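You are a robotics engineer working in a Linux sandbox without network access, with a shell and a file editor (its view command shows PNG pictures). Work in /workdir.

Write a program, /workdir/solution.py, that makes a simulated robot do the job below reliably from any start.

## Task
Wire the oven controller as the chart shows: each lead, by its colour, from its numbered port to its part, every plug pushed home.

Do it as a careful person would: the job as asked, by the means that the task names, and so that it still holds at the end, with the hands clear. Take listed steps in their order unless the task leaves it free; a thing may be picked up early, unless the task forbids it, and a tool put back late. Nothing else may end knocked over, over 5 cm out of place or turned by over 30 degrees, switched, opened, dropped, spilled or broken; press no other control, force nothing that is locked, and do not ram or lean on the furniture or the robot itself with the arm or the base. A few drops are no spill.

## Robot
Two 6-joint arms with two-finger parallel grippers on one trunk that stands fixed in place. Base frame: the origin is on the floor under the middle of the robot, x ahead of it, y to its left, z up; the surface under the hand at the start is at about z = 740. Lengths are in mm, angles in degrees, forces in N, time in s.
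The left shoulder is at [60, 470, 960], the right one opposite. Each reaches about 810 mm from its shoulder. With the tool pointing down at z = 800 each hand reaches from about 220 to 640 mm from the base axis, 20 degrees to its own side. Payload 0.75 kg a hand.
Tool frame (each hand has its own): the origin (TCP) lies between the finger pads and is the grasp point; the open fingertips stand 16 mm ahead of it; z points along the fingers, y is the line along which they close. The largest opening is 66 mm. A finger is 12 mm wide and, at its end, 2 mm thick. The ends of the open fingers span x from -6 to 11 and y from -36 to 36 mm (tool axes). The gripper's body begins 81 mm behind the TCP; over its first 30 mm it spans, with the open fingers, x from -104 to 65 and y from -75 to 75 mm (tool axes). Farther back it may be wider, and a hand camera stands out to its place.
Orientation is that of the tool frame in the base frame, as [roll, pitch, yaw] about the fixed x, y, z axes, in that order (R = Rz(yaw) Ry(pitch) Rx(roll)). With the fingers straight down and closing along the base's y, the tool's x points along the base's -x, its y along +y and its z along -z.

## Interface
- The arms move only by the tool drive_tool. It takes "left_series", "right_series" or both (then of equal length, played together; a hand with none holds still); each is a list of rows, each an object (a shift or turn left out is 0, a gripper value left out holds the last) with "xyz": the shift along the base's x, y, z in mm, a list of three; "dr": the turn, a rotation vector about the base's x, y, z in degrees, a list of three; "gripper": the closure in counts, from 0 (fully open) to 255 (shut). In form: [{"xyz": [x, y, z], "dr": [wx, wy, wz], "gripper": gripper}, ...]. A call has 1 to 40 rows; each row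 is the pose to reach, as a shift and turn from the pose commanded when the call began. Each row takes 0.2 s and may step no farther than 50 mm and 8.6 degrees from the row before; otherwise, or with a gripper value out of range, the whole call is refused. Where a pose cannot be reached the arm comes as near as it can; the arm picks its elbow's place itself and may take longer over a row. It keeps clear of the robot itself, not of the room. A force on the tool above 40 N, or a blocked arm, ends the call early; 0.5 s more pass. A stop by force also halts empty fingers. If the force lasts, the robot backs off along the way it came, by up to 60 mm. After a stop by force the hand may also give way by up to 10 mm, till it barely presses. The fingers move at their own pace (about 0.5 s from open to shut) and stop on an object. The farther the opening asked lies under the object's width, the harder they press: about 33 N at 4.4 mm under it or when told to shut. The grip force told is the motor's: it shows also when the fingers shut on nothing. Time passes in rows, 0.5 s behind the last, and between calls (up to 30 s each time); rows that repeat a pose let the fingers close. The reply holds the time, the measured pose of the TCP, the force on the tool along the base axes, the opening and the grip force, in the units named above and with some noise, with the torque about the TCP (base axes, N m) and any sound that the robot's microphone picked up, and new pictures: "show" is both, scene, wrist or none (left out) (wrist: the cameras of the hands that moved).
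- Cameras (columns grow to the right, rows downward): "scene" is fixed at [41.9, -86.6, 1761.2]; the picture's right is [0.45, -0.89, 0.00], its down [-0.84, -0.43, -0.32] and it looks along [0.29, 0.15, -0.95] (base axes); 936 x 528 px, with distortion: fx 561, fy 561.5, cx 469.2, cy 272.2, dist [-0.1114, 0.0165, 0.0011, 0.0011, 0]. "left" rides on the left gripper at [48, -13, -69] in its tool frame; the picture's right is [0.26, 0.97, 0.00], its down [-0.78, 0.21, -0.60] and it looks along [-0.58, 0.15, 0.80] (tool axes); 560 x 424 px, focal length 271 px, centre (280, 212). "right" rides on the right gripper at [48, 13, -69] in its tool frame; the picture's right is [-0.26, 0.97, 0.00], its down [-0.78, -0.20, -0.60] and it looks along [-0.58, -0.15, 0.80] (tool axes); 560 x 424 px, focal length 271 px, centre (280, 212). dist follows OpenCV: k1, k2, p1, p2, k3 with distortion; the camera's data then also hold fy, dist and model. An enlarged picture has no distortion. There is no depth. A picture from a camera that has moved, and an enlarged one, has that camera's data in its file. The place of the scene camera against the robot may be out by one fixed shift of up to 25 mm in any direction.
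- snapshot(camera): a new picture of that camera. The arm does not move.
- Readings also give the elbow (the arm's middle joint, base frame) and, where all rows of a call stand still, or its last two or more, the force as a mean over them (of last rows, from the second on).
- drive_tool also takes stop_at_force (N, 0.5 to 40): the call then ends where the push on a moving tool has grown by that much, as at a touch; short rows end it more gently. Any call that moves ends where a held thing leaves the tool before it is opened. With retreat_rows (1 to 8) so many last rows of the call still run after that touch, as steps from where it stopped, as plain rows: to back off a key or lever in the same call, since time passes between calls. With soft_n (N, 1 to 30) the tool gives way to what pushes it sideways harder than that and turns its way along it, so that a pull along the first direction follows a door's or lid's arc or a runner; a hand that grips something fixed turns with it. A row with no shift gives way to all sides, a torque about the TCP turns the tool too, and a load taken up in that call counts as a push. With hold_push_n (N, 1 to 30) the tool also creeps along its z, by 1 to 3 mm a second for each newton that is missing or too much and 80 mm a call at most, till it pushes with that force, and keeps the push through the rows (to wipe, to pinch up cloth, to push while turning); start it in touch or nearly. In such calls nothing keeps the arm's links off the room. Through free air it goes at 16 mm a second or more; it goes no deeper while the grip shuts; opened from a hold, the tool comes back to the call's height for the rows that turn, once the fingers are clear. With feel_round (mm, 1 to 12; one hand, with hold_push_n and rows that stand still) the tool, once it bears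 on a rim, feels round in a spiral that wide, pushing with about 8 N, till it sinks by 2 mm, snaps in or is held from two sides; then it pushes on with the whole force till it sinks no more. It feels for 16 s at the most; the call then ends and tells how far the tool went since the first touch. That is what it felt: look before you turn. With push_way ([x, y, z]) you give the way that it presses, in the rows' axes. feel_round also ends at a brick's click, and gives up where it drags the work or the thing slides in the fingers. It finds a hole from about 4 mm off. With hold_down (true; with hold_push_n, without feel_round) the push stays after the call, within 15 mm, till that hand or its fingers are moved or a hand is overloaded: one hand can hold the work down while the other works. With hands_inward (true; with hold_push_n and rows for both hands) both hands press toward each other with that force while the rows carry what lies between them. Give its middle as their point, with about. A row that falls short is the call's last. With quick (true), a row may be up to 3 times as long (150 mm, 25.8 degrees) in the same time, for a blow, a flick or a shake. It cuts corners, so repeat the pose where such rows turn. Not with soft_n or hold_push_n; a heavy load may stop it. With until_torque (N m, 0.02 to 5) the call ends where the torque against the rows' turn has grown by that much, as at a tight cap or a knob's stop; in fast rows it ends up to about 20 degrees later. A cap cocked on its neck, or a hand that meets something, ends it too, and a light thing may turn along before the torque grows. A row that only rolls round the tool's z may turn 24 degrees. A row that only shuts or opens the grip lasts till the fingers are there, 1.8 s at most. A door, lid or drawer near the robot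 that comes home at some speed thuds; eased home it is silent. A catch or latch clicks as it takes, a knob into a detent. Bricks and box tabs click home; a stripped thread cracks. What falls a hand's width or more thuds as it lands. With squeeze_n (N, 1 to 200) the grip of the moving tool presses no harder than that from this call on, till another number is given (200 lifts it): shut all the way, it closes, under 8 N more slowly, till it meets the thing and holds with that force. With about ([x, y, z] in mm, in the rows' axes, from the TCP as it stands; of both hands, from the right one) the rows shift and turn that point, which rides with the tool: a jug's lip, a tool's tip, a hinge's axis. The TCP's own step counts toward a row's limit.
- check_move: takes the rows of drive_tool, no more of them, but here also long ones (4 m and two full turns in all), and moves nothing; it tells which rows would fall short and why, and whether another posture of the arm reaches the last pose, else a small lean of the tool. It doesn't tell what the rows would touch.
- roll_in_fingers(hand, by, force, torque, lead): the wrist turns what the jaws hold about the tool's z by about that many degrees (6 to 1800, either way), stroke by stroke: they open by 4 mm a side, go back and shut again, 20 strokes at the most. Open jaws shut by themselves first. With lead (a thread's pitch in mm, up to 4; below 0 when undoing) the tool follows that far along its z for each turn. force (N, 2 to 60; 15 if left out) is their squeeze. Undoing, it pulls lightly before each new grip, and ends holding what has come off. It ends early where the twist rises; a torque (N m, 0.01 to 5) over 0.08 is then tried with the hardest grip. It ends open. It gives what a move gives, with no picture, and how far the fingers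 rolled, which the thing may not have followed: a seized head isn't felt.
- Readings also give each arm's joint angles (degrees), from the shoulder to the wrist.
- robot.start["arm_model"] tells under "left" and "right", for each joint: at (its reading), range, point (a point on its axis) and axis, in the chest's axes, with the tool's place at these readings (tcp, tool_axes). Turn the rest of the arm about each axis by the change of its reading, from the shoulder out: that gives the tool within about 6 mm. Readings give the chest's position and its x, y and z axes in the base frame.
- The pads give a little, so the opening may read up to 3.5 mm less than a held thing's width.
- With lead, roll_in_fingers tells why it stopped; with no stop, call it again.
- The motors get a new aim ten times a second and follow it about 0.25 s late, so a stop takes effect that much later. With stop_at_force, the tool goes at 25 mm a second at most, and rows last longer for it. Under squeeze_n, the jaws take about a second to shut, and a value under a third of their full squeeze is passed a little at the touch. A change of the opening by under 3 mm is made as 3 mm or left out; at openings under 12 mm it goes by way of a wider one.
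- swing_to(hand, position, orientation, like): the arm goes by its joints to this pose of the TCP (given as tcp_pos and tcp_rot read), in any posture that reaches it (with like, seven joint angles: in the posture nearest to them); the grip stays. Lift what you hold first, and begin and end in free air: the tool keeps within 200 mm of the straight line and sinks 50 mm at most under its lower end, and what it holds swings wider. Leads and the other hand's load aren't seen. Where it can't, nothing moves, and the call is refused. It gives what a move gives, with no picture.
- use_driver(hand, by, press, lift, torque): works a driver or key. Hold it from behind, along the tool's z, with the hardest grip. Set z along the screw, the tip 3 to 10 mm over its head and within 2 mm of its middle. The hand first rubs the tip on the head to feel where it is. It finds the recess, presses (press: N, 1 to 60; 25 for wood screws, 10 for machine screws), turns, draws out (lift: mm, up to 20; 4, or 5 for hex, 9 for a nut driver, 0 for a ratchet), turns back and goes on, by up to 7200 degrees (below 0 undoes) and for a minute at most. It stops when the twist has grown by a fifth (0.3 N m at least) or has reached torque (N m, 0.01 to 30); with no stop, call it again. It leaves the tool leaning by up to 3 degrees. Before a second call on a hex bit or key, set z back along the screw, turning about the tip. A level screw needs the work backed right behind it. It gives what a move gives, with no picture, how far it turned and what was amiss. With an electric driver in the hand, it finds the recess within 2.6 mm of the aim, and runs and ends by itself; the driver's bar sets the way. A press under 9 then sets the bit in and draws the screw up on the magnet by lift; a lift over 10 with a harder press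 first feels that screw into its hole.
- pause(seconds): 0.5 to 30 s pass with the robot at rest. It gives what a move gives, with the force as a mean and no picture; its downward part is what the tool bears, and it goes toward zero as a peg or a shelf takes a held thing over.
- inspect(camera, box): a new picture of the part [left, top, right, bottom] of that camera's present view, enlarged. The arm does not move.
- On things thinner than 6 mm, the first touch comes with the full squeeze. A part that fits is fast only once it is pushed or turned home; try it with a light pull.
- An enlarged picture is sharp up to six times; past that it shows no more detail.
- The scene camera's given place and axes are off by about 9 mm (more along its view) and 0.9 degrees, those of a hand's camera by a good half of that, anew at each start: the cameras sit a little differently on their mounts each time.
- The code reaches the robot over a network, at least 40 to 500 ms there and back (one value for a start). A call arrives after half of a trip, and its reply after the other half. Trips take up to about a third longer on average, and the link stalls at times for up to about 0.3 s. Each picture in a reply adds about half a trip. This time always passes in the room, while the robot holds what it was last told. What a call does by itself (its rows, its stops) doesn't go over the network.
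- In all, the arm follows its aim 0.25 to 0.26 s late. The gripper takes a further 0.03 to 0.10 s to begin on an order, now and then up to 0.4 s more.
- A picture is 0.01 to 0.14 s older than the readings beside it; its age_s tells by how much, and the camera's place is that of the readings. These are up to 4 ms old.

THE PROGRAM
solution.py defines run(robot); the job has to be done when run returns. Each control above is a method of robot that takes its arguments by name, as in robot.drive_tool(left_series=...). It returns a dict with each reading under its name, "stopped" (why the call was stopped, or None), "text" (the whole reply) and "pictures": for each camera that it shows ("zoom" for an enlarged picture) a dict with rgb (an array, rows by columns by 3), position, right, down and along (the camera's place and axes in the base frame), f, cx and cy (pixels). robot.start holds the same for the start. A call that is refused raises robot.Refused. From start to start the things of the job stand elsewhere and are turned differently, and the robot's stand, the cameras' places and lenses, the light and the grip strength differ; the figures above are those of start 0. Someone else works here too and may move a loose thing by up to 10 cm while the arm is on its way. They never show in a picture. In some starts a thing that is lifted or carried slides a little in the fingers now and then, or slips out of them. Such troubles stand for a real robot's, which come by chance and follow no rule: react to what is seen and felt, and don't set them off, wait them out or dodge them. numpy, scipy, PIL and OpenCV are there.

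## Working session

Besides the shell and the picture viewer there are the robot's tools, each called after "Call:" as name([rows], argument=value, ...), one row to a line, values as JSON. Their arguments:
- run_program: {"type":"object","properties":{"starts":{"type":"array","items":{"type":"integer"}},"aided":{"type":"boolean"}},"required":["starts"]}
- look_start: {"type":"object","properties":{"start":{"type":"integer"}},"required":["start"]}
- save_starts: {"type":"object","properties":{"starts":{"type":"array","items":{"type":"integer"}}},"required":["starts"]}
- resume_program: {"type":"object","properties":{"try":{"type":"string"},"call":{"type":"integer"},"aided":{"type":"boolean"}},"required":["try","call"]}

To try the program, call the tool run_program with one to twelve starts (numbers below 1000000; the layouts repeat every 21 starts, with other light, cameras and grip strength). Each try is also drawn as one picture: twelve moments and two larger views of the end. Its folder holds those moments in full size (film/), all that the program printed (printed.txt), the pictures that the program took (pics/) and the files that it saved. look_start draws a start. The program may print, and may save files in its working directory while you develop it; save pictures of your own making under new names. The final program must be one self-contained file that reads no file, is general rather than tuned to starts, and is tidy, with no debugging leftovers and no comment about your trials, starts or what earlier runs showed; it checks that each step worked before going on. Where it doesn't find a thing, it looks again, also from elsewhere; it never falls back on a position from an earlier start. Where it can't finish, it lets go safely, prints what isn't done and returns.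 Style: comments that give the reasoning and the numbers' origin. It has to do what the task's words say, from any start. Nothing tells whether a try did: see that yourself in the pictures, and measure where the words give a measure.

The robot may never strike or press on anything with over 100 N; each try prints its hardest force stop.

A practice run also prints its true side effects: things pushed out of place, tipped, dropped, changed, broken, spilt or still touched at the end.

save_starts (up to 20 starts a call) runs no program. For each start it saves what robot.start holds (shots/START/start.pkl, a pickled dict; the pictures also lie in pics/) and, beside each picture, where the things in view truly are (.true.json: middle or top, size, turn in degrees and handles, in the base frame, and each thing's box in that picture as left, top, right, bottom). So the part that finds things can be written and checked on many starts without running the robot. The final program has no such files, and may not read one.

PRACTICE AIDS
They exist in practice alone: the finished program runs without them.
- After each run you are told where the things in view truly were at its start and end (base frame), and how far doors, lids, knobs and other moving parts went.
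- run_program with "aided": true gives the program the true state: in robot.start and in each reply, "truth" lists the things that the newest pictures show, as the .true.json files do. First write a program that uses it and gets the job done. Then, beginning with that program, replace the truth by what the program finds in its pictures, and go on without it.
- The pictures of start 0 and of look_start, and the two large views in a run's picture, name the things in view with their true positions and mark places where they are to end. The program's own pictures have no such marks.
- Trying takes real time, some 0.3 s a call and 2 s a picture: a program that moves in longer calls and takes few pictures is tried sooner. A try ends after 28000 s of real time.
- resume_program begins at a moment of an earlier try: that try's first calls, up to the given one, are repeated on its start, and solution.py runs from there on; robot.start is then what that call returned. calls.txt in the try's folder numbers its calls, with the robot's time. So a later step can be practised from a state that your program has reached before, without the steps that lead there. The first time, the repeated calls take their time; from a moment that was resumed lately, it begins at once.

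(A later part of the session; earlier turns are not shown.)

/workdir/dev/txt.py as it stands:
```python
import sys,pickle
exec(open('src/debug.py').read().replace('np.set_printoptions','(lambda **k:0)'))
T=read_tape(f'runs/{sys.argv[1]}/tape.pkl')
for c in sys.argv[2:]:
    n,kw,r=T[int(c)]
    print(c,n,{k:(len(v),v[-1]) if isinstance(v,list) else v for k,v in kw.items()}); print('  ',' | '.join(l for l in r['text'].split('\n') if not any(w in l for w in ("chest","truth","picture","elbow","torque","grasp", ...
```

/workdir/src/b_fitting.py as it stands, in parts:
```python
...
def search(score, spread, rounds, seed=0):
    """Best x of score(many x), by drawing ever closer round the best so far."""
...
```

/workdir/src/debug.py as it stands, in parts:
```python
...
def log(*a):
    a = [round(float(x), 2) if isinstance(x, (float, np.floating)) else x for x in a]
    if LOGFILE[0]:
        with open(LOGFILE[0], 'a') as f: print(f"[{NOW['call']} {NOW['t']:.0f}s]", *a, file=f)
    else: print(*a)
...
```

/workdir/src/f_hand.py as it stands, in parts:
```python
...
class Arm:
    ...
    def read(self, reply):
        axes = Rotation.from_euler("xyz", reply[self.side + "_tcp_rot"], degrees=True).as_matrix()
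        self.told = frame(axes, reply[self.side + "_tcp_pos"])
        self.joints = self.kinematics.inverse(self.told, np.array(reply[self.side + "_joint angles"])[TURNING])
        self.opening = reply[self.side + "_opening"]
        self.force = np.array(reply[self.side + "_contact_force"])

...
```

View /workdir/runs/012_start1/film.png

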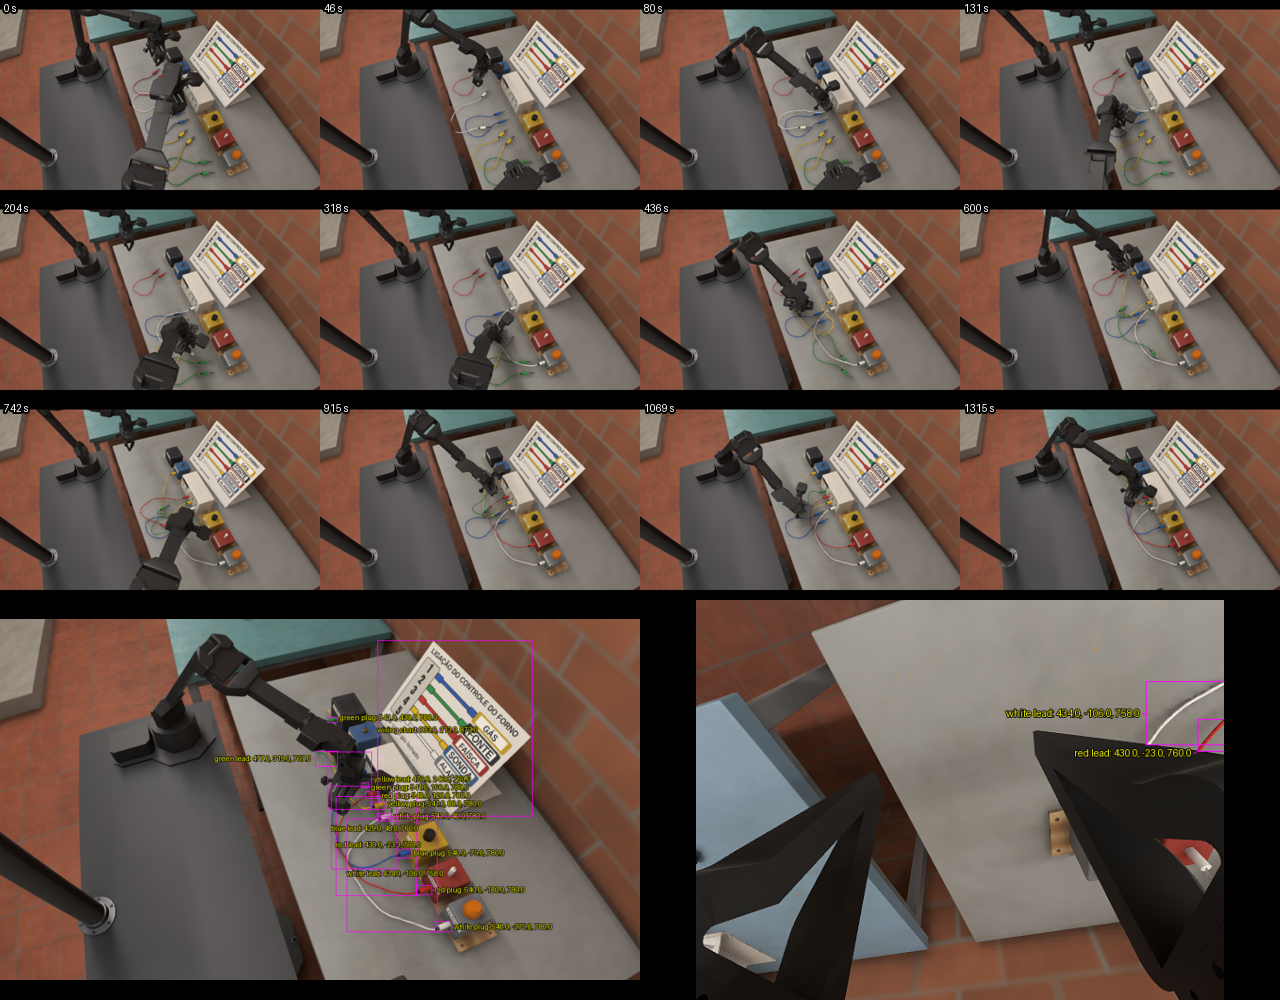

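```bash
cd /workdir; cat > dev/push.py <<'E'
import sys,re
for fn in sys.argv[1:]:
    print('\n==',fn,end='')
    L=open(fn+'/log.txt').read().split('\n'); last='';prev=False
    for l in L:
        if ' send ' in l: last=l
        if 'entry' in l: ent=l
        if 'seat' in l: print(' seat',l.split()[-1],end='')
        if 'PUSH' in l:
            m=re.search(r'PUSH (\S+) \[\s*(\S+)\s+(\S+)\s+(\S+)\s*\] (\S+) (\S+)',l); F=re.search(r'F \[\s*(\S+)\s+(\S+)\s+(\S+)\s*\]',last)
            c=int(l[1:].split()[0])
            if prev!=c-1: print('\n',c,last.split()[3][0],' '.join(ent.split()[3:]),end=': ')
            prev=c
            if float(m[2])>8 or float(m[1])>3: print(f"{float(m[2]):.0f}/{float(m[1]):.0f}/{-float(F[1]):.0f}"+('*' if m[6]!='None' else '')+('!' if 'stopped' in last else ''),end=' ')
E
python3 dev/push.py runs/012_start{3,4,7,11,1} | cut -c1-260
```

```text
== runs/012_start3
 62 r port 4 0.59 14: 10/2/13 11/1/16 12/3/16 13/6/21 16/9/17 19/8/22 20/8/26 20/11/28 21/14/28 22/17/33 22/20/4!  seat 9.87
 87 r port 4 0.59 14: 18/0/16 18/3/21 18/7/21 19/10/27 19/14/27 19/17/25 19/20/2!  seat 10.11
 105 r port 4 0.59 14: 18/0/19 19/7/21 18/14/0!  seat 10.14
 119 r port 4 0.59 14: 19/0/24 19/10/2!  seat 9.65
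 182 l SONDA 0.01 0: 9/5/7 12/1/15 15/2/15 18/1/15 19/2/19 21/4/21 23/6/20 26/7/17 29/6/24 31/7/21*  seat -0.4
 219 r GAS 0.12 0: 7/6/11 11/4/13 12/3/18 16/5/18 18/5/18 19/5/22 20/8/20 21/11/26 21/13/33 22/16/34 25/19/29 30/18/31 32/17/33*  seat -0.26
 271 l port 1 0.0 0: 10/0/11 12/0/15 14/2/9 16/3/18 18/5/20 19/5/19 20/7/23 22/10/28 26/12/23 29/11/25*  seat 1.45
 348 l port 2 0.17 -7: 10/0/13 12/0/14 15/1/14 18/1/16 18/2/18 19/5/22 23/7/22 25/6/25 28/7/22 30/7/27*  seat 0.1
 398 l FONTE 0.35 7: 9/1/10 11/1/13 13/3/16 16/5/17 18/5/17 19/5/21 20/8/23 21/10/30 23/12/26 27/14/27 29/13/27 31/13/33*  seat -0.51
 452 l port 3 0.41 -7: 10/0/13 11/1/15 12/3/21 15/5/13 16/6/19 18/8/25 20/9/29 20/11/32 21/14/4!  seat 10.08
 475 l port 3 0.41 -7: 17/0/16 18/4/11 18/7/19 18/10/29 18/14/3!  seat 9.67
 491 l port 3 0.41 -7: 18/0/20 19/7/24 18/13/2!  seat 9.66
 505 l port 3 0.41 -7: 18/0/26 18/10/4!  seat 9.74
 528 r FAISCA 0.34 0: 3/4/22 
 540 r FAISCA 1.04 0: 3/6/20  seat None seat None seat None
 584 r FAISCA 0.01 0: 3/5/25 
 596 r FAISCA 0.0 0: 7/4/11 11/4/12 14/2/15 17/2/14 19/2/15 21/3/20 21/5/22 24/8/23 27/8/22 30/8/22*  seat 0.02
 733 l port 5 2.38 -14: 1/3/24 
 744 l port 5 2.33 -14: 2/3/21 
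 755 l port 5 1.79 -7: 1/5/20 
 766 l port 5 2.31 -14: 1/4/24 
 777 l port 5 1.76 -7: 1/4/19 
 788 l port 5 2.36 -14: 1/4/16 
== runs/012_start4
 45 r port 4 0.55 7: 10/4/13 11/4/15 14/7/15 17/6/18 18/6/21 19/8/20 19/12/19 20/14/22 23/17/29 26/17/26 28/17/26 30/18/33*  seat -0.26
 137 l SONDA 0.07 0: 11/0/12 13/0/10 16/0/12 18/1/18 20/2/22 21/4/18 23/6/23 25/7/22 28/8/23 30/8/29*  seat -0.48
 190 l port 5 2.76 -21: 10/1/16 11/1/19 11/3/14 14/6/21 17/6/22 18/6/26 19/8/26 20/11/-7!  seat 9.62
 213 r port 5 2.76 -21: 17/0/7 18/3/12 18/7/21 18/10/23 18/14/23 18/17/22 19/20/23 18/23/-2!  seat 8.86
 232 r port 5 2.76 -21: 18/0/17 19/7/23 23/13/20 27/15/30 29/18/36*  seat 0.08
 273 r GAS 0.02 0: 10/0/12 11/1/10 11/4/17 15/6/14 17/6/19 18/7/24 19/9/28 19/12/26 20/15/32 24/18/27 28/16/28*  seat 0.6
 328 r port 1 2.22 28: 10/0/13 10/0/18 11/3/22 15/6/18 18/4/11 18/4/-6!  seat 11.32
 348 l port 1 2.22 28: 15/0/14 15/3/14 16/7/19 16/10/24 16/13/26 17/17/30 17/19/-2!  seat 9.1
 366 l port 1 2.22 28: 17/0/21 18/7/24 18/13/34 24/20/36 28/20/-4*!  seat -0.28
 410 l port 3 0.53 -14: 8/6/10 11/3/13 12/2/17 15/4/16 18/4/17 18/5/20 19/8/21 20/10/28 20/13/26 25/16/26 28/15/29 31/14/33*  seat -0.01
 485 r FAISCA 0.09 -7: 8/3/9 10/2/13 12/3/18 13/5/22 16/7/15 18/7/21 19/8/24 20/10/28 21/13/31 24/15/28 27/14/27 31/14/26*  seat -0.62
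 610 r port 2 2.29 21: 8/4/10 11/0/14 11/0/20 12/4/19 17/6/20 18/4/25 19/6/16 19/9/8!  seat 10.17
 632 l port 2 2.29 21: 16/0/14 16/2/19 17/6/18 17/9/21 17/12/30 20/16/25 21/16/33 26/19/31 28/16/32*  seat 0.43
 689 l FONTE 0.07 7: 9/4/7 12/1/13 15/1/15 18/1/14 19/1/21 21/4/21 22/5/22 26/7/19 29/6/21 32/6/23*  seat -0.87
 750 r ALARME 0.25 -14: 1/4/16 
 761 r ALARME 0.25 -14: 9/1/12 11/2/17 14/3/14 17/4/17 18/3/20 19/5/26 21/7/23 25/9/25 28/8/25 30/8/29*  seat None seat -1.73 seat None seat None seat None seat -0.32
== runs/012_start7
 44 l port 5 1.72 -21: 2/3/17 
 55 l port 5 1.73 -21: 8/0/10 10/0/12 11/1/18 13/3/13 16/5/17 17/5/21 18/7/24 19/9/29 19/12/32 19/16/-2!  seat 9.36
 79 r port 5 1.73 -21: 15/0/11 15/3/11 15/7/20 15/10/22 16/14/20 15/17/-4!  seat 11.03
 96 r port 5 1.73 -21: 18/0/15 18/6/25 18/12/32 18/19/-6!  seat 10.53
 111 r port 5 1.73 -21: 18/0/20 18/9/-2!  seat 9.57
 150 r port 4 0.33 7: 9/3/10 11/3/10 12/3/12 15/6/14 16/6/16 18/8/18 19/9/23 20/12/27 21/14/31 23/17/26 25/18/29 29/18/29*  seat 1.11
 206 l SONDA 0.08 0: 2/6/16 
 218 l SONDA 0.09 0: 8/6/9 11/3/14 14/2/16 17/2/15 18/2/21 20/5/22 20/7/27 20/10/32 22/13/24 25/15/24 29/14/26*  seat 0.64
 287 r GAS 0.0 0: 9/2/9 11/2/13 14/3/15 16/3/14 18/4/16 19/5/16 20/8/20 22/10/24 24/12/24 27/12/26 29/12/25 30/14/32*  seat -0.32
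 343 l port 1 0.0 0: 8/1/9 10/2/11 11/4/14 12/6/18 15/9/11 17/8/19 19/9/21 20/11/26 20/14/30 20/17/29 23/20/30 25/21/32 30/22/25*  seat -0.08
 399 l port 3 0.35 -7: 9/2/10 10/2/12 11/4/13 14/6/14 16/6/16 18/7/16 19/8/19 20/11/25 21/13/28 24/16/26 28/16/25 31/14/27*  seat -0.14
== runs/012_start11
 79 l port 5 1.53 -21: 10/0/14 12/1/18 14/2/18 16/3/18 17/4/13 18/6/20 20/8/16 20/10/-7!  seat 10.39
 102 r port 5 1.53 -21: 17/0/14 17/3/18 18/7/21 18/10/27 20/13/24 24/14/22 25/13/30 28/15/29*  seat -0.01
 158 r ALARME 0.12 -7: 0/6/19 
 169 r ALARME 0.12 -7: 0/6/22 
 180 r ALARME 0.19 -7: 0/4/23 
 191 r ALARME 0.37 0: 0/5/24 
 202 r ALARME 0.41 0: 5/5/13 9/3/13 11/3/19 12/4/22 15/6/16 17/6/25 19/7/27 20/9/31 24/11/25 27/9/29 30/10/29*  seat None seat -0.39
 255 r port 4 0.47 7: 10/2/11 12/1/16 13/2/16 16/5/19 18/4/17 19/5/24 20/7/22 20/11/29 20/14/30 21/17/26 21/21/30 24/23/32 28/23/34 30/23/33*  seat -0.1
 294 l SONDA 0.73 0: 10/1/13 12/1/15 13/2/17 17/4/12 19/3/22 19/5/25 20/8/26 21/11/30 22/13/29 26/15/26 29/15/31 31/15/36*  seat -0.26
 351 r GAS 0.15 0: 10/1/12 12/0/15 13/2/17 15/4/17 17/5/16 18/6/20 19/8/20 20/10/29 20/13/26 23/16/27 25/17/32 27/18/30 30/20/32*  seat 0.12
 391 r port 1 2.26 28: 10/1/13 11/0/15 12/2/16 14/5/17 16/6/18 18/7/15 19/8/22 19/11/22 20/14/2! 
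== runs/012_start1
 45 l port 5 0.77 -14: 5/3/11 9/2/12 11/1/15 12/3/17 14/5/14 18/6/15 19/5/22 21/7/23 24/9/24 25/9/23 28/11/22 30/11/22*  seat -0.83
 141 r ALARME 0.2 -7: -0/4/20 
 152 r ALARME 0.21 -7: 0/5/18 
 163 r ALARME 0.21 -7: 0/6/19 
 174 r ALARME 0.21 -7: 0/5/21 
 185 r ALARME 0.2 -7: 9/0/11 11/0/16 12/1/18 14/4/14 16/5/13 18/6/22 19/7/27 20/9/30 23/12/24 27/11/27 29/11/26*  seat None seat -0.45
 258 l port 4 0.15 -7: 7/5/12 11/3/15 13/1/17 15/2/16 18/3/11 19/3/13 20/6/23 20/9/22 22/12/28 25/13/26 29/13/25 31/13/28*  seat -0.14
 317 l SONDA 0.04 0: 9/0/12 10/1/14 13/2/10 15/3/12 18/3/13 19/4/18 21/7/20 24/8/25 26/8/23 29/9/24*  seat 0.34
 436 l port 3 0.08 -7: 10/1/13 12/1/18 13/3/12 16/4/16 18/4/20 20/6/24 20/8/25 23/10/24 27/11/26 29/10/25*  seat 0.25
 538 r FAISCA 0.06 0: 10/0/12 12/0/13 15/2/12 17/2/15 19/3/17 20/4/19 20/7/23 23/10/17 26/9/22 30/10/22*  seat 0.36
 597 l port 2 0.14 0: 6/4/6 10/2/13 11/1/17 14/3/15 16/4/15 18/4/21 20/5/25 21/7/21 24/10/25 28/9/24 30/9/25*  seat -0.39
 728 l FONTE 0.83 14: 9/4/6 11/4/16 13/5/17 15/7/17 18/9/11 19/8/26 19/11/25 20/14/34 22/17/30 24/18/30 28/18/29 30/18/32*  seat -0.84
 781 r GAS 0.6 14: 2/3/14 
 792 r GAS 0.61 14: 9/0/12 11/0/15 12/2/18 13/3/18 17/5/20 18/5/22 19/7/26 20/9/24 21/12/29 23/15/31 26/16/27 29/15/32*  seat 0.84
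 829 l port 1 0.02 0: 9/1/13 11/1/16 12/3/14 15/5/13 16/5/21 18/7/20 19/8/24 19/11/26 20/14/30 22/17/27 24/18/34 28/19/31 31/17/36*  seat -0.29 seat None seat None seat None seat 0.82 seat 0.84 seat -0.22 seat -1.63
```

```bash
cd /workdir; show(){ awk -v a=$2 -v b=$3 '{c=substr($1,2)+0} c>=a&&c<=b' runs/$1/log.txt | grep -E "$4" | cut -c1-220; }; show 012_start3 56 76 "send|PUSH" | sed 's/q \[[^]]*\]//' ; echo; show 012_start3 84 93 "send"; echo; show 012_start4 324 335 send
```

```text
[57 76s] send right 3 [-60.88 -45.23  49.23]  lag [-0.34 -1.73 -0.56  0.93 -0.06 -0.54] F [ 9.7 15.7 -8.6] 12.5 
[59 78s] send right 2 [-56.85 -44.09  51.83]  lag [-0.31  0.83 -1.59  1.4   0.62 -1.49] F [ -9.9 -13.4   4.5] 12.5 
[60 79s] send right 2 [-51.5  -43.36  52.32]  lag [-0.31  0.77 -1.43  1.28  0.33 -1.62] F [ -9.5 -13.3   3. ] 12.5 
[61 80s] send right 2 [-47.62 -44.33  52.42]  lag [-0.3   1.05 -2.11  2.01  0.91 -2.08] F [-11.  -11.4   3.9] 12.5 
[62 81s] send right 2 [-44.05 -42.47  52.52]  lag [-0.31  0.91 -1.85  1.8   0.9  -2.09] F [-10.6 -12.5   3.5] 12.5 
[62 81s] PUSH 0.0 [1.96 0.6  0.18] 0 None [0. 0.] [-0.7  0.8 -0.4]
[63 83s] send right 2 [-43.5  -42.08  51.67]  lag [-0.48  1.   -2.03  1.02  0.73 -1.29] F [-15.8 -17.3   5.7] 12.5 
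[63 83s] PUSH 0.0 [ 2.51  1.   -0.66] 0 None [0. 0.] [-5.55 -4.4   2.  ]
[64 84s] send right 2 [-39.4  -43.41  52.3 ]  lag [-0.69  0.85 -2.01  1.5   0.81 -1.52] F [-11.4 -11.1   4.1] 12.5 
[64 84s] PUSH 2.94 [ 6.61 -0.34 -0.03] 0 None [0. 0.] [-0.8  2.2  0.2]
[65 85s] send right 2 [-35.58 -43.58  52.17]  lag [-0.36  0.99 -2.15  1.03  1.15 -1.12] F [-12.7 -14.    4.2] 12.5 
[65 85s] PUSH 1.62 [10.43 -0.5  -0.17] 0 None [0. 0.] [-1.9 -1.1  0.2]
[66 86s] send right 2 [-34.76 -42.81  51.67]  lag [-0.62  1.11 -2.35  1.35  1.06 -1.79] F [-16.  -16.5   5.2] 12.5 
[66 86s] PUSH 0.64 [11.25  0.27 -0.67] 0 None [-0.55  0.1 ] [-5.2 -3.6  1.2]
[67 87s] send right 2 [-34.2  -42.78  51.65]  lag [-1.31  0.93 -2.08  0.41  0.68 -0.89] F [-16.2 -11.4   4.9] 12.5 
[67 87s] PUSH 3.26 [11.8   0.29 -0.69] 0 None [-2.35  0.7 ] [-5.4  1.5  0.9]
[68 88s] send right 2 [-33.19 -43.11  51.53]  lag [-1.58  0.73 -2.18 -0.08  0.49 -0.62] F [-21.4 -14.6   2.2] 12.5 
[68 88s] PUSH 6.19 [12.82 -0.03 -0.8 ] 0 None [-1.6   1.15] [-10.6  -1.7  -1.8]
[69 90s] send right 2 [-29.62 -43.62  52.48]  lag [-2.    0.82 -2.18  0.81  0.81 -1.09] F [-16.8  -9.    3.5] 12.5 
[69 90s] PUSH 8.57 [16.39 -0.54  0.15] 0 None [-2.45  0.25] [-6.   3.9 -0.5]
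[70 91s] send right 2 [-27.11 -43.36  52.47]  lag [-1.64  0.92 -2.43  0.74  0.78 -1.59] F [-21.9 -15.2   5.2] 12.5 
[70 91s] PUSH 7.89 [18.9  -0.29  0.13] 0 None [-0.5  0. ] [-11.1  -2.3   1.2]
[71 92s] send right 2 [-26.39 -43.    51.76]  lag [-2.08  0.86 -2.54  0.59  0.72 -1.58] F [-25.6 -15.8   5.3] 12.5 
[71 92s] PUSH 8.48 [19.62  0.08 -0.58] 0 None [-1.65  0.6 ] [-14.8  -2.9   1.3]
[72 93s] send right 2 [-25.98 -43.11  51.64]  lag [-2.74  0.78 -2.7   0.16  0.82 -1.23] F [-27.6 -13.8   4.6] 12.5 
[72 93s] PUSH 11.21 [20.02 -0.04 -0.69] 0 None [-3.1   1.25] [-16.8  -0.9   0.6]
[73 94s] send right 2 [-25.34 -42.98  51.93]  lag [-3.26  0.58 -2.48 -0.72  0.39 -0.5 ] F [-27.7  -9.9   4.6] 12.5 
[73 94s] PUSH 14.33 [20.66  0.1  -0.41] 0 None [-3.55  1.55] [-16.9   3.    0.6]
[74 95s] send right 2 [-24.36 -42.66  51.84]  lag [-3.52  0.35 -2.61 -0.63  0.22 -1.29] F [-33.2 -15.6   4.4] 12.5 
[74 95s] PUSH 17.16 [21.65  0.42 -0.49] 0 None [-2.05  1.85] [-22.4  -2.7   0.4]
[75 97s] send right 2 [-24.25 -42.86  51.85]  lag [-4.2   0.4  -2.84 -0.69  0.26 -1.26] F [-4.4 -4.2  3.7] 12.5 stopped in row 2 (right hand): the force on the tool passed its limit at 40
[75 97s] PUSH 19.58 [21.76  0.22 -0.49] 0 None [-3.4   2.05] [ 6.4  8.7 -0.3]
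[76 98s] send right 1 [-24.61 -43.57  51.84]  lag [-0.    0.05 -0.04 -0.1  -0.23  0.06] F [-6.8 -8.9  1.1] 22.3 

[84 110s] send right 2 [-55.35 -40.94  51.49] q [ 53.  48.  70. -14.  47.  65.] lag [-0.12  0.88 -0.27 -0.11 -0.14 -0.1 ] F [-10.4 -13.2   2.9] 8.1 
[85 112s] send right 2 [-50.16 -40.85  51.22] q [ 52.  48.  69. -14.  47.  64.] lag [-0.15  0.85 -0.32 -0.07 -0.02  0.03] F [-13.5 -16.4   3.6] 8.1 
[86 113s] send right 2 [-45.44 -41.59  51.02] q [ 52.  49.  68. -14.  48.  63.] lag [-0.09  0.9  -0.48 -0.07  0.12  0.16] F [-12.8 -15.2   4.3] 8.1 
[87 114s] send right 2 [-45.33 -40.95  51.  ] q [ 52.  49.  68. -13.  48.  63.] lag [-0.27  0.98 -0.6  -0.37 -0.11  0.1 ] F [-15.6 -17.7   4.5] 8.4 
[88 115s] send right 2 [-45.12 -40.87  50.98] q [ 52.  49.  67. -13.  48.  63.] lag [-0.97  0.83 -0.59 -1.04 -0.26  0.35] F [-21.  -17.1   4.5] 8.4 
[89 116s] send right 2 [-44.92 -40.78  50.98] q [ 52.  49.  67. -13.  48.  63.] lag [-1.66  0.7  -0.68 -1.52 -0.34  0.47] F [-20.6 -10.4   3. ] 8.4 
[90 117s] send right 2 [-44.83 -40.68  50.98] q [ 52.  49.  67. -13.  48.  63.] lag [-1.87  0.57 -0.87 -1.72 -0.74  0.45] F [-26.8 -16.9   4.2] 8.4 
[91 118s] send right 2 [-44.44 -40.28  50.58] q [ 52.  49.  67. -13.  48.  63.] lag [-2.56  0.32 -0.77 -2.18 -0.91  0.46] F [-26.8 -11.1   5.3] 8.4 
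[92 120s] send right 2 [-44.34 -40.18  50.58] q [ 52.  49.  67. -13.  48.  63.] lag [-2.8   0.11 -1.14 -2.42 -1.16  0.34] F [-24.6  -7.8   5.2] 8.4 
[93 121s] send right 2 [-44.84 -39.99  50.58] q [ 52.  49.  67. -13.  48.  63.] lag [-2.88 -0.24 -1.41 -2.61 -1.83  0.11] F [-2.5 -1.2  1. ] 8.7 stopped in row 2 (right hand): the force on the tool passed its limit at 40

[325 374s] send right 2 [-57.55  73.99  50.19] q [ 60.  57.  58. -26.  29.  91.] lag [-0.17  0.39 -0.56  1.38  0.5  -1.38] F [ -9.3 -16.    3.9] 12.5 
[326 375s] send right 2 [-53.19  73.8   51.03] q [ 59.  57.  57. -25.  29.  90.] lag [-0.21  0.48 -0.68  1.43  0.46 -1.44] F [-10.6 -16.7   3.6] 12.5 
[327 376s] send right 2 [-47.42  73.91  51.68] q [ 59.  58.  56. -24.  30.  88.] lag [-0.15  0.34 -0.31  1.35  0.22 -1.4 ] F [-10.9 -17.5   3.7] 12.5 
[328 377s] send right 2 [-44.76  75.07  50.52] q [ 58.  59.  54. -22.  30.  87.] lag [-0.27  0.05  0.2   0.89 -0.22 -1.25] F [ -8.8 -11.    4.5] 12.5 
[329 378s] send right 2 [-41.2   74.1   50.56] q [ 58.  59.  54. -22.  30.  86.] lag [-0.22  0.18 -0.13  0.84  0.09 -0.82] F [-11.2 -17.5   4.7] 12.5 
[330 379s] send right 2 [-37.61  74.71  50.74] q [ 58.  60.  53. -21.  31.  85.] lag [-0.19  0.06  0.18  0.97 -0.11 -1.22] F [-12.8 -20.2   4.7] 12.5 
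[331 380s] send right 2 [-37.34  74.88  50.38] q [ 58.  60.  52. -20.  31.  84.] lag [-0.63  0.39 -0.44  0.62  0.19 -1.2 ] F [-17.9 -21.4   5.2] 12.5 
[332 381s] send right 2 [-36.34  74.76  50.46] q [ 58.  60.  52. -20.  32.  84.] lag [-1.58  0.11  0.02 -0.28 -0.17 -0.4 ] F [-21.7 -23.    6.5] 12.5 
[333 382s] send right 2 [-31.95  73.42  51.56] q [ 57.  60.  51. -20.  32.  83.] lag [-2.28 -0.02  0.01 -0.26  0.21 -0.15] F [-18.4 -13.9   3.2] 12.5 
[334 383s] send right 2 [-29.26  74.09  51.21] q [ 57.  61.  50. -19.  32.  82.] lag [-1.87 -0.03  0.17 -0.29 -0.2  -0.32] F [-10.7  -0.2   3.8] 12.5 
[335 384s] send right 2 [-28.92  74.74  51.01] q [ 57.  61.  49. -18.  33.  82.] lag [-0.96 -0.37  0.07 -0.11 -1.56 -0.63] F [ 5.6 11.2  3.7] 12.2 stopped in row 2 (right hand): the force on the tool passed its limit at 
```

```bash
cd /workdir; cat > dev/show.sh <<'E'
#!/bin/bash
# show.sh run from to regex
awk -v a=$2 -v b=$3 '{c=substr($1,2)+0} c>=a&&c<=b' /workdir/runs/$1/log.txt | grep -E "${4:-.}" | sed -E 's/  +/ /g; s/\[ /[/g' | cut -c1-${W:-200}
E
chmod +x dev/show.sh; dev/show.sh 012_start11 400 408 "send|miss|TROUBLE"; echo; for s in 1 4 7 3; do grep -E "TROUBLE" runs/012_start$s/log.txt | head -12 | cut -c1-90; echo; done
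```

```text
[400 490s] send right 2 [-30.05 75.52 50.63] q [59. 62. 49. -33. 33. 89.] lag [-1.73 0.49 -2.91 0.52 0.6 -1.18] F [-21.7 -22.4 5.3] 12.5 
[400 490s] miss [0.17 0.16 -0.03 -2.4 0.85 0.39]
[401 491s] send right 2 [-29.41 75.5 50.67] q [59. 62. 49. -32. 33. 88.] lag [-2.53 0.55 -3.14 0.22 1.02 -1.1 ] F [-22.3 -15.1 6.1] 12.5 
[401 491s] miss [0.26 0.13 0.11 -2.37 0.84 0.43]
[402 492s] send right 2 [-28.95 75.52 50.51] q [59. 63. 49. -33. 34. 89.] lag [-2.9 0.18 -3.03 0.21 0.36 -1.51] F [-2.2 -2.1 2. ] 12.5 stopped in row 2 (right hand): the force on the tool passed its l
[402 492s] miss [0.17 0.17 -0.22 -2.54 0.86 0.27]
[403 493s] send right 1 [-29.54 75.74 50.23] q [59. 63. 49. -32. 34. 88.] lag [-0.01 0.01 -0.01 -0.3 -0. 0.54] F [-1.8 -3.7 0.7] 22.7 
[404 494s] send right 3 [-37.63 77.98 100.32] q [60. 56. 52. -30. 36. 87.] lag [-0.01 -2.29 1.63 -0.82 -0.65 0.86] F [6.4 11.9 -5.8] 22.7 
[404 494s] miss [1.33 -0.07 0.06 2.92 10.01 10.3 ]
[405 498s] send right 14 [-115.12 -1.59 125.12] q [56. 36. 78. 1. 41. -3.] lag [0.62 0.32 2.73 -3.14 -2.7 2.8 ] F [2.2 3.4 4.6] 65.9 
[405 498s] miss [2.28 1.16 0.89 4.5 14.13 20.12]
[405 498s] TROUBLE the right hand was held back
[406 501s] send right 13 [-191.41 -441.93 249.91] q [10. -20. 124. -0. 75. 9.] lag [0.02 0.37 3.04 -1.7 -3.1 0.42] F [10.1 2.8 1.7] 65.9 
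[406 501s] miss [2.71 -2.08 0.46 8.45 9.36 30.4 ]
[406 501s] TROUBLE the right hand was held back
[407 502s] send right 2 [-191.74 -441.51 246.62] q [10. -19. 124. -0. 75. 9.] lag [0.11 1.69 2.83 -1.48 -3.41 0.36] F [2.1 -0.9 6.7] 65.9 
[407 502s] miss [2.41 -1.56 0.45 8.12 9.78 27.12]
[407 502s] TROUBLE the right hand was held back
[408 503s] send right 2 [-191.62 -441.61 245.71] q [10. -19. 124. -0. 75. 9.] lag [-0.21 1.49 2.82 -1.51 -3.4 0.33] F [0.4 1.4 5.6] 65.9 
[408 503s] miss [2.41 -1.36 0.34 8.24 9.68 26.2 ]
[408 503s] TROUBLE the right hand was held back

[83 132s] TROUBLE the right hand was held back
[336 507s] TROUBLE the right hand was held back
[341 515s] TROUBLE the right hand was held back
[376 591s] TROUBLE the right hand was held back
[647 1000s] TROUBLE the left hand was held back
[680 1051s] TROUBLE the left hand was held back

[80 100s] TROUBLE the left hand was held back
[241 290s] TROUBLE neither hand can get at the white plugs
[241 290s] TROUBLE neither hand can get at the white plugs
[241 290s] TROUBLE neither hand can get at the white plugs
[568 655s] TROUBLE the right hand was held back

[116 138s] TROUBLE the plug in port 5 does not go home
[116 138s] TROUBLE neither hand can get at the white plugs
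[116 138s] TROUBLE neither hand can get at the white plugs
[267 321s] TROUBLE the fingers closed to 0.0 mm, not on the blue barrel
[476 566s] TROUBLE the right hand was held back
[477 569s] TROUBLE the right hand was held back
[478 570s] TROUBLE the right hand was held back
[479 572s] TROUBLE the right hand was held back
[480 573s] TROUBLE the right hand was held back

[124 164s] TROUBLE the plug in port 4 does not go home
[510 675s] TROUBLE the plug in port 3 does not go home
[648 852s] TROUBLE the white plug does not sit well in the fingers
[681 896s] TROUBLE the white plug does not sit well in the fingers
[795 1029s] TROUBLE the white plug does not enter port 5
[813 1060s] TROUBLE the fingers closed to 0.0 mm, not on the white barrel
[827 1080s] TROUBLE the fingers closed to 0.0 mm, not on the white barrel
[841 1104s] TROUBLE the fingers closed to 0.0 mm, not on the white barrel
[854 1123s] TROUBLE the fingers closed to 0.0 mm, not on the white barrel
```

```bash
cd /workdir; python3 dev/txt.py 012_start11 401 402 403 404 405 406 | cut -c1-700; W=170 dev/show.sh 012_start11 84 100 "send" | sed 's/q \[[^]]*\]//'
```

```text
401 drive_tool {'right_series': (2, {'xyz': [9.30617965036248, -6.898605893534182, 0.5484788949070207], 'dr': [-0.22684514768405378, -0.2080400720407969, -0.8221201490270861]})}
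   time_s: 490.9 | right_tcp_pos: [466.7, 94.9, 787.4] | right_tcp_rot: [149.2, 30.8, 163.9] | right_contact_force: [-22.3, -15.1, 6.1] | right_opening: 12.5 | right_joint angles: [59.1, 62.5, 0.0, 49.2, -32.6, 33.3, 88.4] | stops so far: 1, the hardest at 40 N
402 drive_tool {'right_series': (2, {'xyz': [4.435838102087416, -0.4418283705874728, 4.751761129769875], 'dr': [0.421605562878934, -0.4659826934089623, -0.09209253329460115]})}
   time_s: 492.0 | right_tcp_pos: [467.2, 94.9, 787.3] | right_tcp_rot: [149.3, 30.8, 163.6] | right_contact_force: [-2.2, -2.1, 2.0] | right_opening: 12.5 | right_joint angles: [59.1, 62.7, 0.0, 48.7, -32.5, 33.7, 88.6] | stops so far: 2, the hardest at 40 N | stopped in row 2 (right hand): the force on the tool passed its limit at 40 N (the readings are from after the stop); the commanded pose is now the measured one
403 drive_tool {'right_series': (1, {'xyz': [0.0, 0.0, 0.0], 'dr': [0.0, 0.0, 0.0], 'gripper': 170})}
   time_s: 492.9 | right_tcp_pos: [466.6, 95.1, 787.0] | right_tcp_rot: [149.5, 30.8, 164.0] | right_contact_force: [-1.8, -3.7, 0.7] | right_mean force: [-2.58, -3.39, 0.67] | right_opening: 22.7 | right_joint angles: [59.1, 62.7, 0.0, 48.7, -32.2, 33.7, 88.0] | stops so far: 2, the hardest at 40 N
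404 drive_tool {'right_series': (3, {'xyz': [-7.968130038229106, 1.9601358556297725, 67.56052450579602], 'dr': [2.3607377543121504, -0.8996770958340972, 0.20752983316302634]})}
   time_s: 494.1 | right_tcp_pos: [458.8, 97.3, 837.0] | right_tcp_rot: [148.0, 30.5, 163.2] | right_contact_force: [6.4, 11.9, -5.8] | right_opening: 22.7 | right_joint angles: [59.8, 56.5, 0.0, 51.6, -30.3, 35.7, 86.6] | stops so far: 2, the hardest at 40 N
405 drive_tool {'right_series': (14, {'xyz': [-82.33047114655943, -87.58912662720272, -10.473168005117827], 'dr': [-32.89772792850789, -4.8789948289700025, 57.550032920895994], 'gripper': 0})}
   time_s: 497.6 | right_tcp_pos: [380.1, 15.5, 860.5] | right_tcp_rot: [179.8, 24.6, -122.0] | right_contact_force: [2.2, 3.4, 4.6] | right_opening: 65.9 | right_joint angles: [56.3, 36.3, 0.0, 78.2, 1.3, 41.0, -2.5] | stops so far: 2, the hardest at 40 N
406 drive_tool {'right_series': (13, {'xyz': [-75.41478711705088, -443.44635908885766, 127.21599970459874], 'dr': [-12.150777630248468, 21.105960155422867, -56.362817945036845]})}
   time_s: 501.0 | right_tcp_pos: [304.5, -428.0, 988.4] | right_tcp_rot: [-179.9, 0.9, -179.1] | right_contact_force: [10.1, 2.8, 1.7] | right_opening: 65.9 | right_joint angles: [10.0, -19.8, 0.0, 124.1, -0.2, 74.9, 9.1] | stops so far: 2, the hardest at 40 N
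[84 120s] send left 2 [-33.9 -76.23 51.21]  lag [-0.94 0.77 -2.54 -0.16 1.25 -0.37] F [-18.5 19.5 2.8] 12.5 
[85 121s] send left 2 [-31.69 -75.95 51.01]  lag [-1.24 0.8 -2.61 -0.07 1.29 -0.23] F [-18. 18.9 1.9] 12.5 
[86 122s] send left 2 [-30.48 -75.75 51.12]  lag [-1.54 1.08 -3. -0.07 1.5 -0.1 ] F [-12.6 7.8 3.2] 12.5 
[87 123s] send left 2 [-29.66 -75.95 51.03]  lag [-1.21 0.88 -3.43 0.02 1.1 -0.45] F [-20.2 19.4 3.8] 12.5 
[88 124s] send left 2 [-28.15 -76.49 51.23]  lag [-1.79 0.47 -2.82 -0.41 0.5 -0.69] F [-16.2 7.8 3.2] 12.5 
[89 126s] send left 2 [-27.86 -76.81 50.91]  lag [-1.52 0.22 -3.1 0.03 -0.21 -1.26] F [7.4 -11.6 1.4] 12.5 stopped in row 2 (left hand): the f
[90 127s] send left 1 [-28.49 -75.82 50.38]  lag [-0.03 0.09 -0.22 0.15 -0.14 -0.08] F [-8.8 12.5 1. ] 22.4 
[91 128s] send left 3 [-31.68 -75.4 93.41]  lag [0.22 -2.51 1.2 -0.58 -0.29 0.66] F [-2.7 3.2 -6.9] 22.4 
[92 132s] send left 14 [-100.09 -17.73 114.36]  lag [0.69 0.17 2.14 -2. -2.25 1.48] F [1.1 -2.4 4.1] 65.9 
[94 135s] send left 12 [-197.82 404.57 227.62]  lag [0.22 -0.02 2.4 -1.71 -2.11 0.76] F [11.8 -3.5 0.5] 65.9 
[95 138s] send right 13 [-64.07 -82.37 62.4 ]  lag [-0. 0.68 -0.38 -0.13 -0.2 0.19] F [1.8 2.9 3.9] 21.8 
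[97 140s] send right 2 [-62.72 -79.1 51.23]  lag [-0.16 0.72 -1.34 -0.36 -0.29 0.65] F [-10.3 -13. 4.7] 21.8 
[98 141s] send right 1 [-62.22 -78.81 51.02]  lag [-0.16 0.62 -1.23 -0.25 -0.27 0.57] F [-11.3 -13.6 2.6] 8.0 
[99 142s] send right 2 [-56.94 -80.91 51.27]  lag [-0.2 0.98 -1.96 0.11 0.53 0.13] F [-10.9 -12.7 3.2] 7.7 
[100 143s] send right 2 [-50.01 -79.11 51.78]  lag [-0.13 0.88 -1.79 -0.1 0.68 0.44] F [-12.3 -16.2 2.8] 8.0 
```

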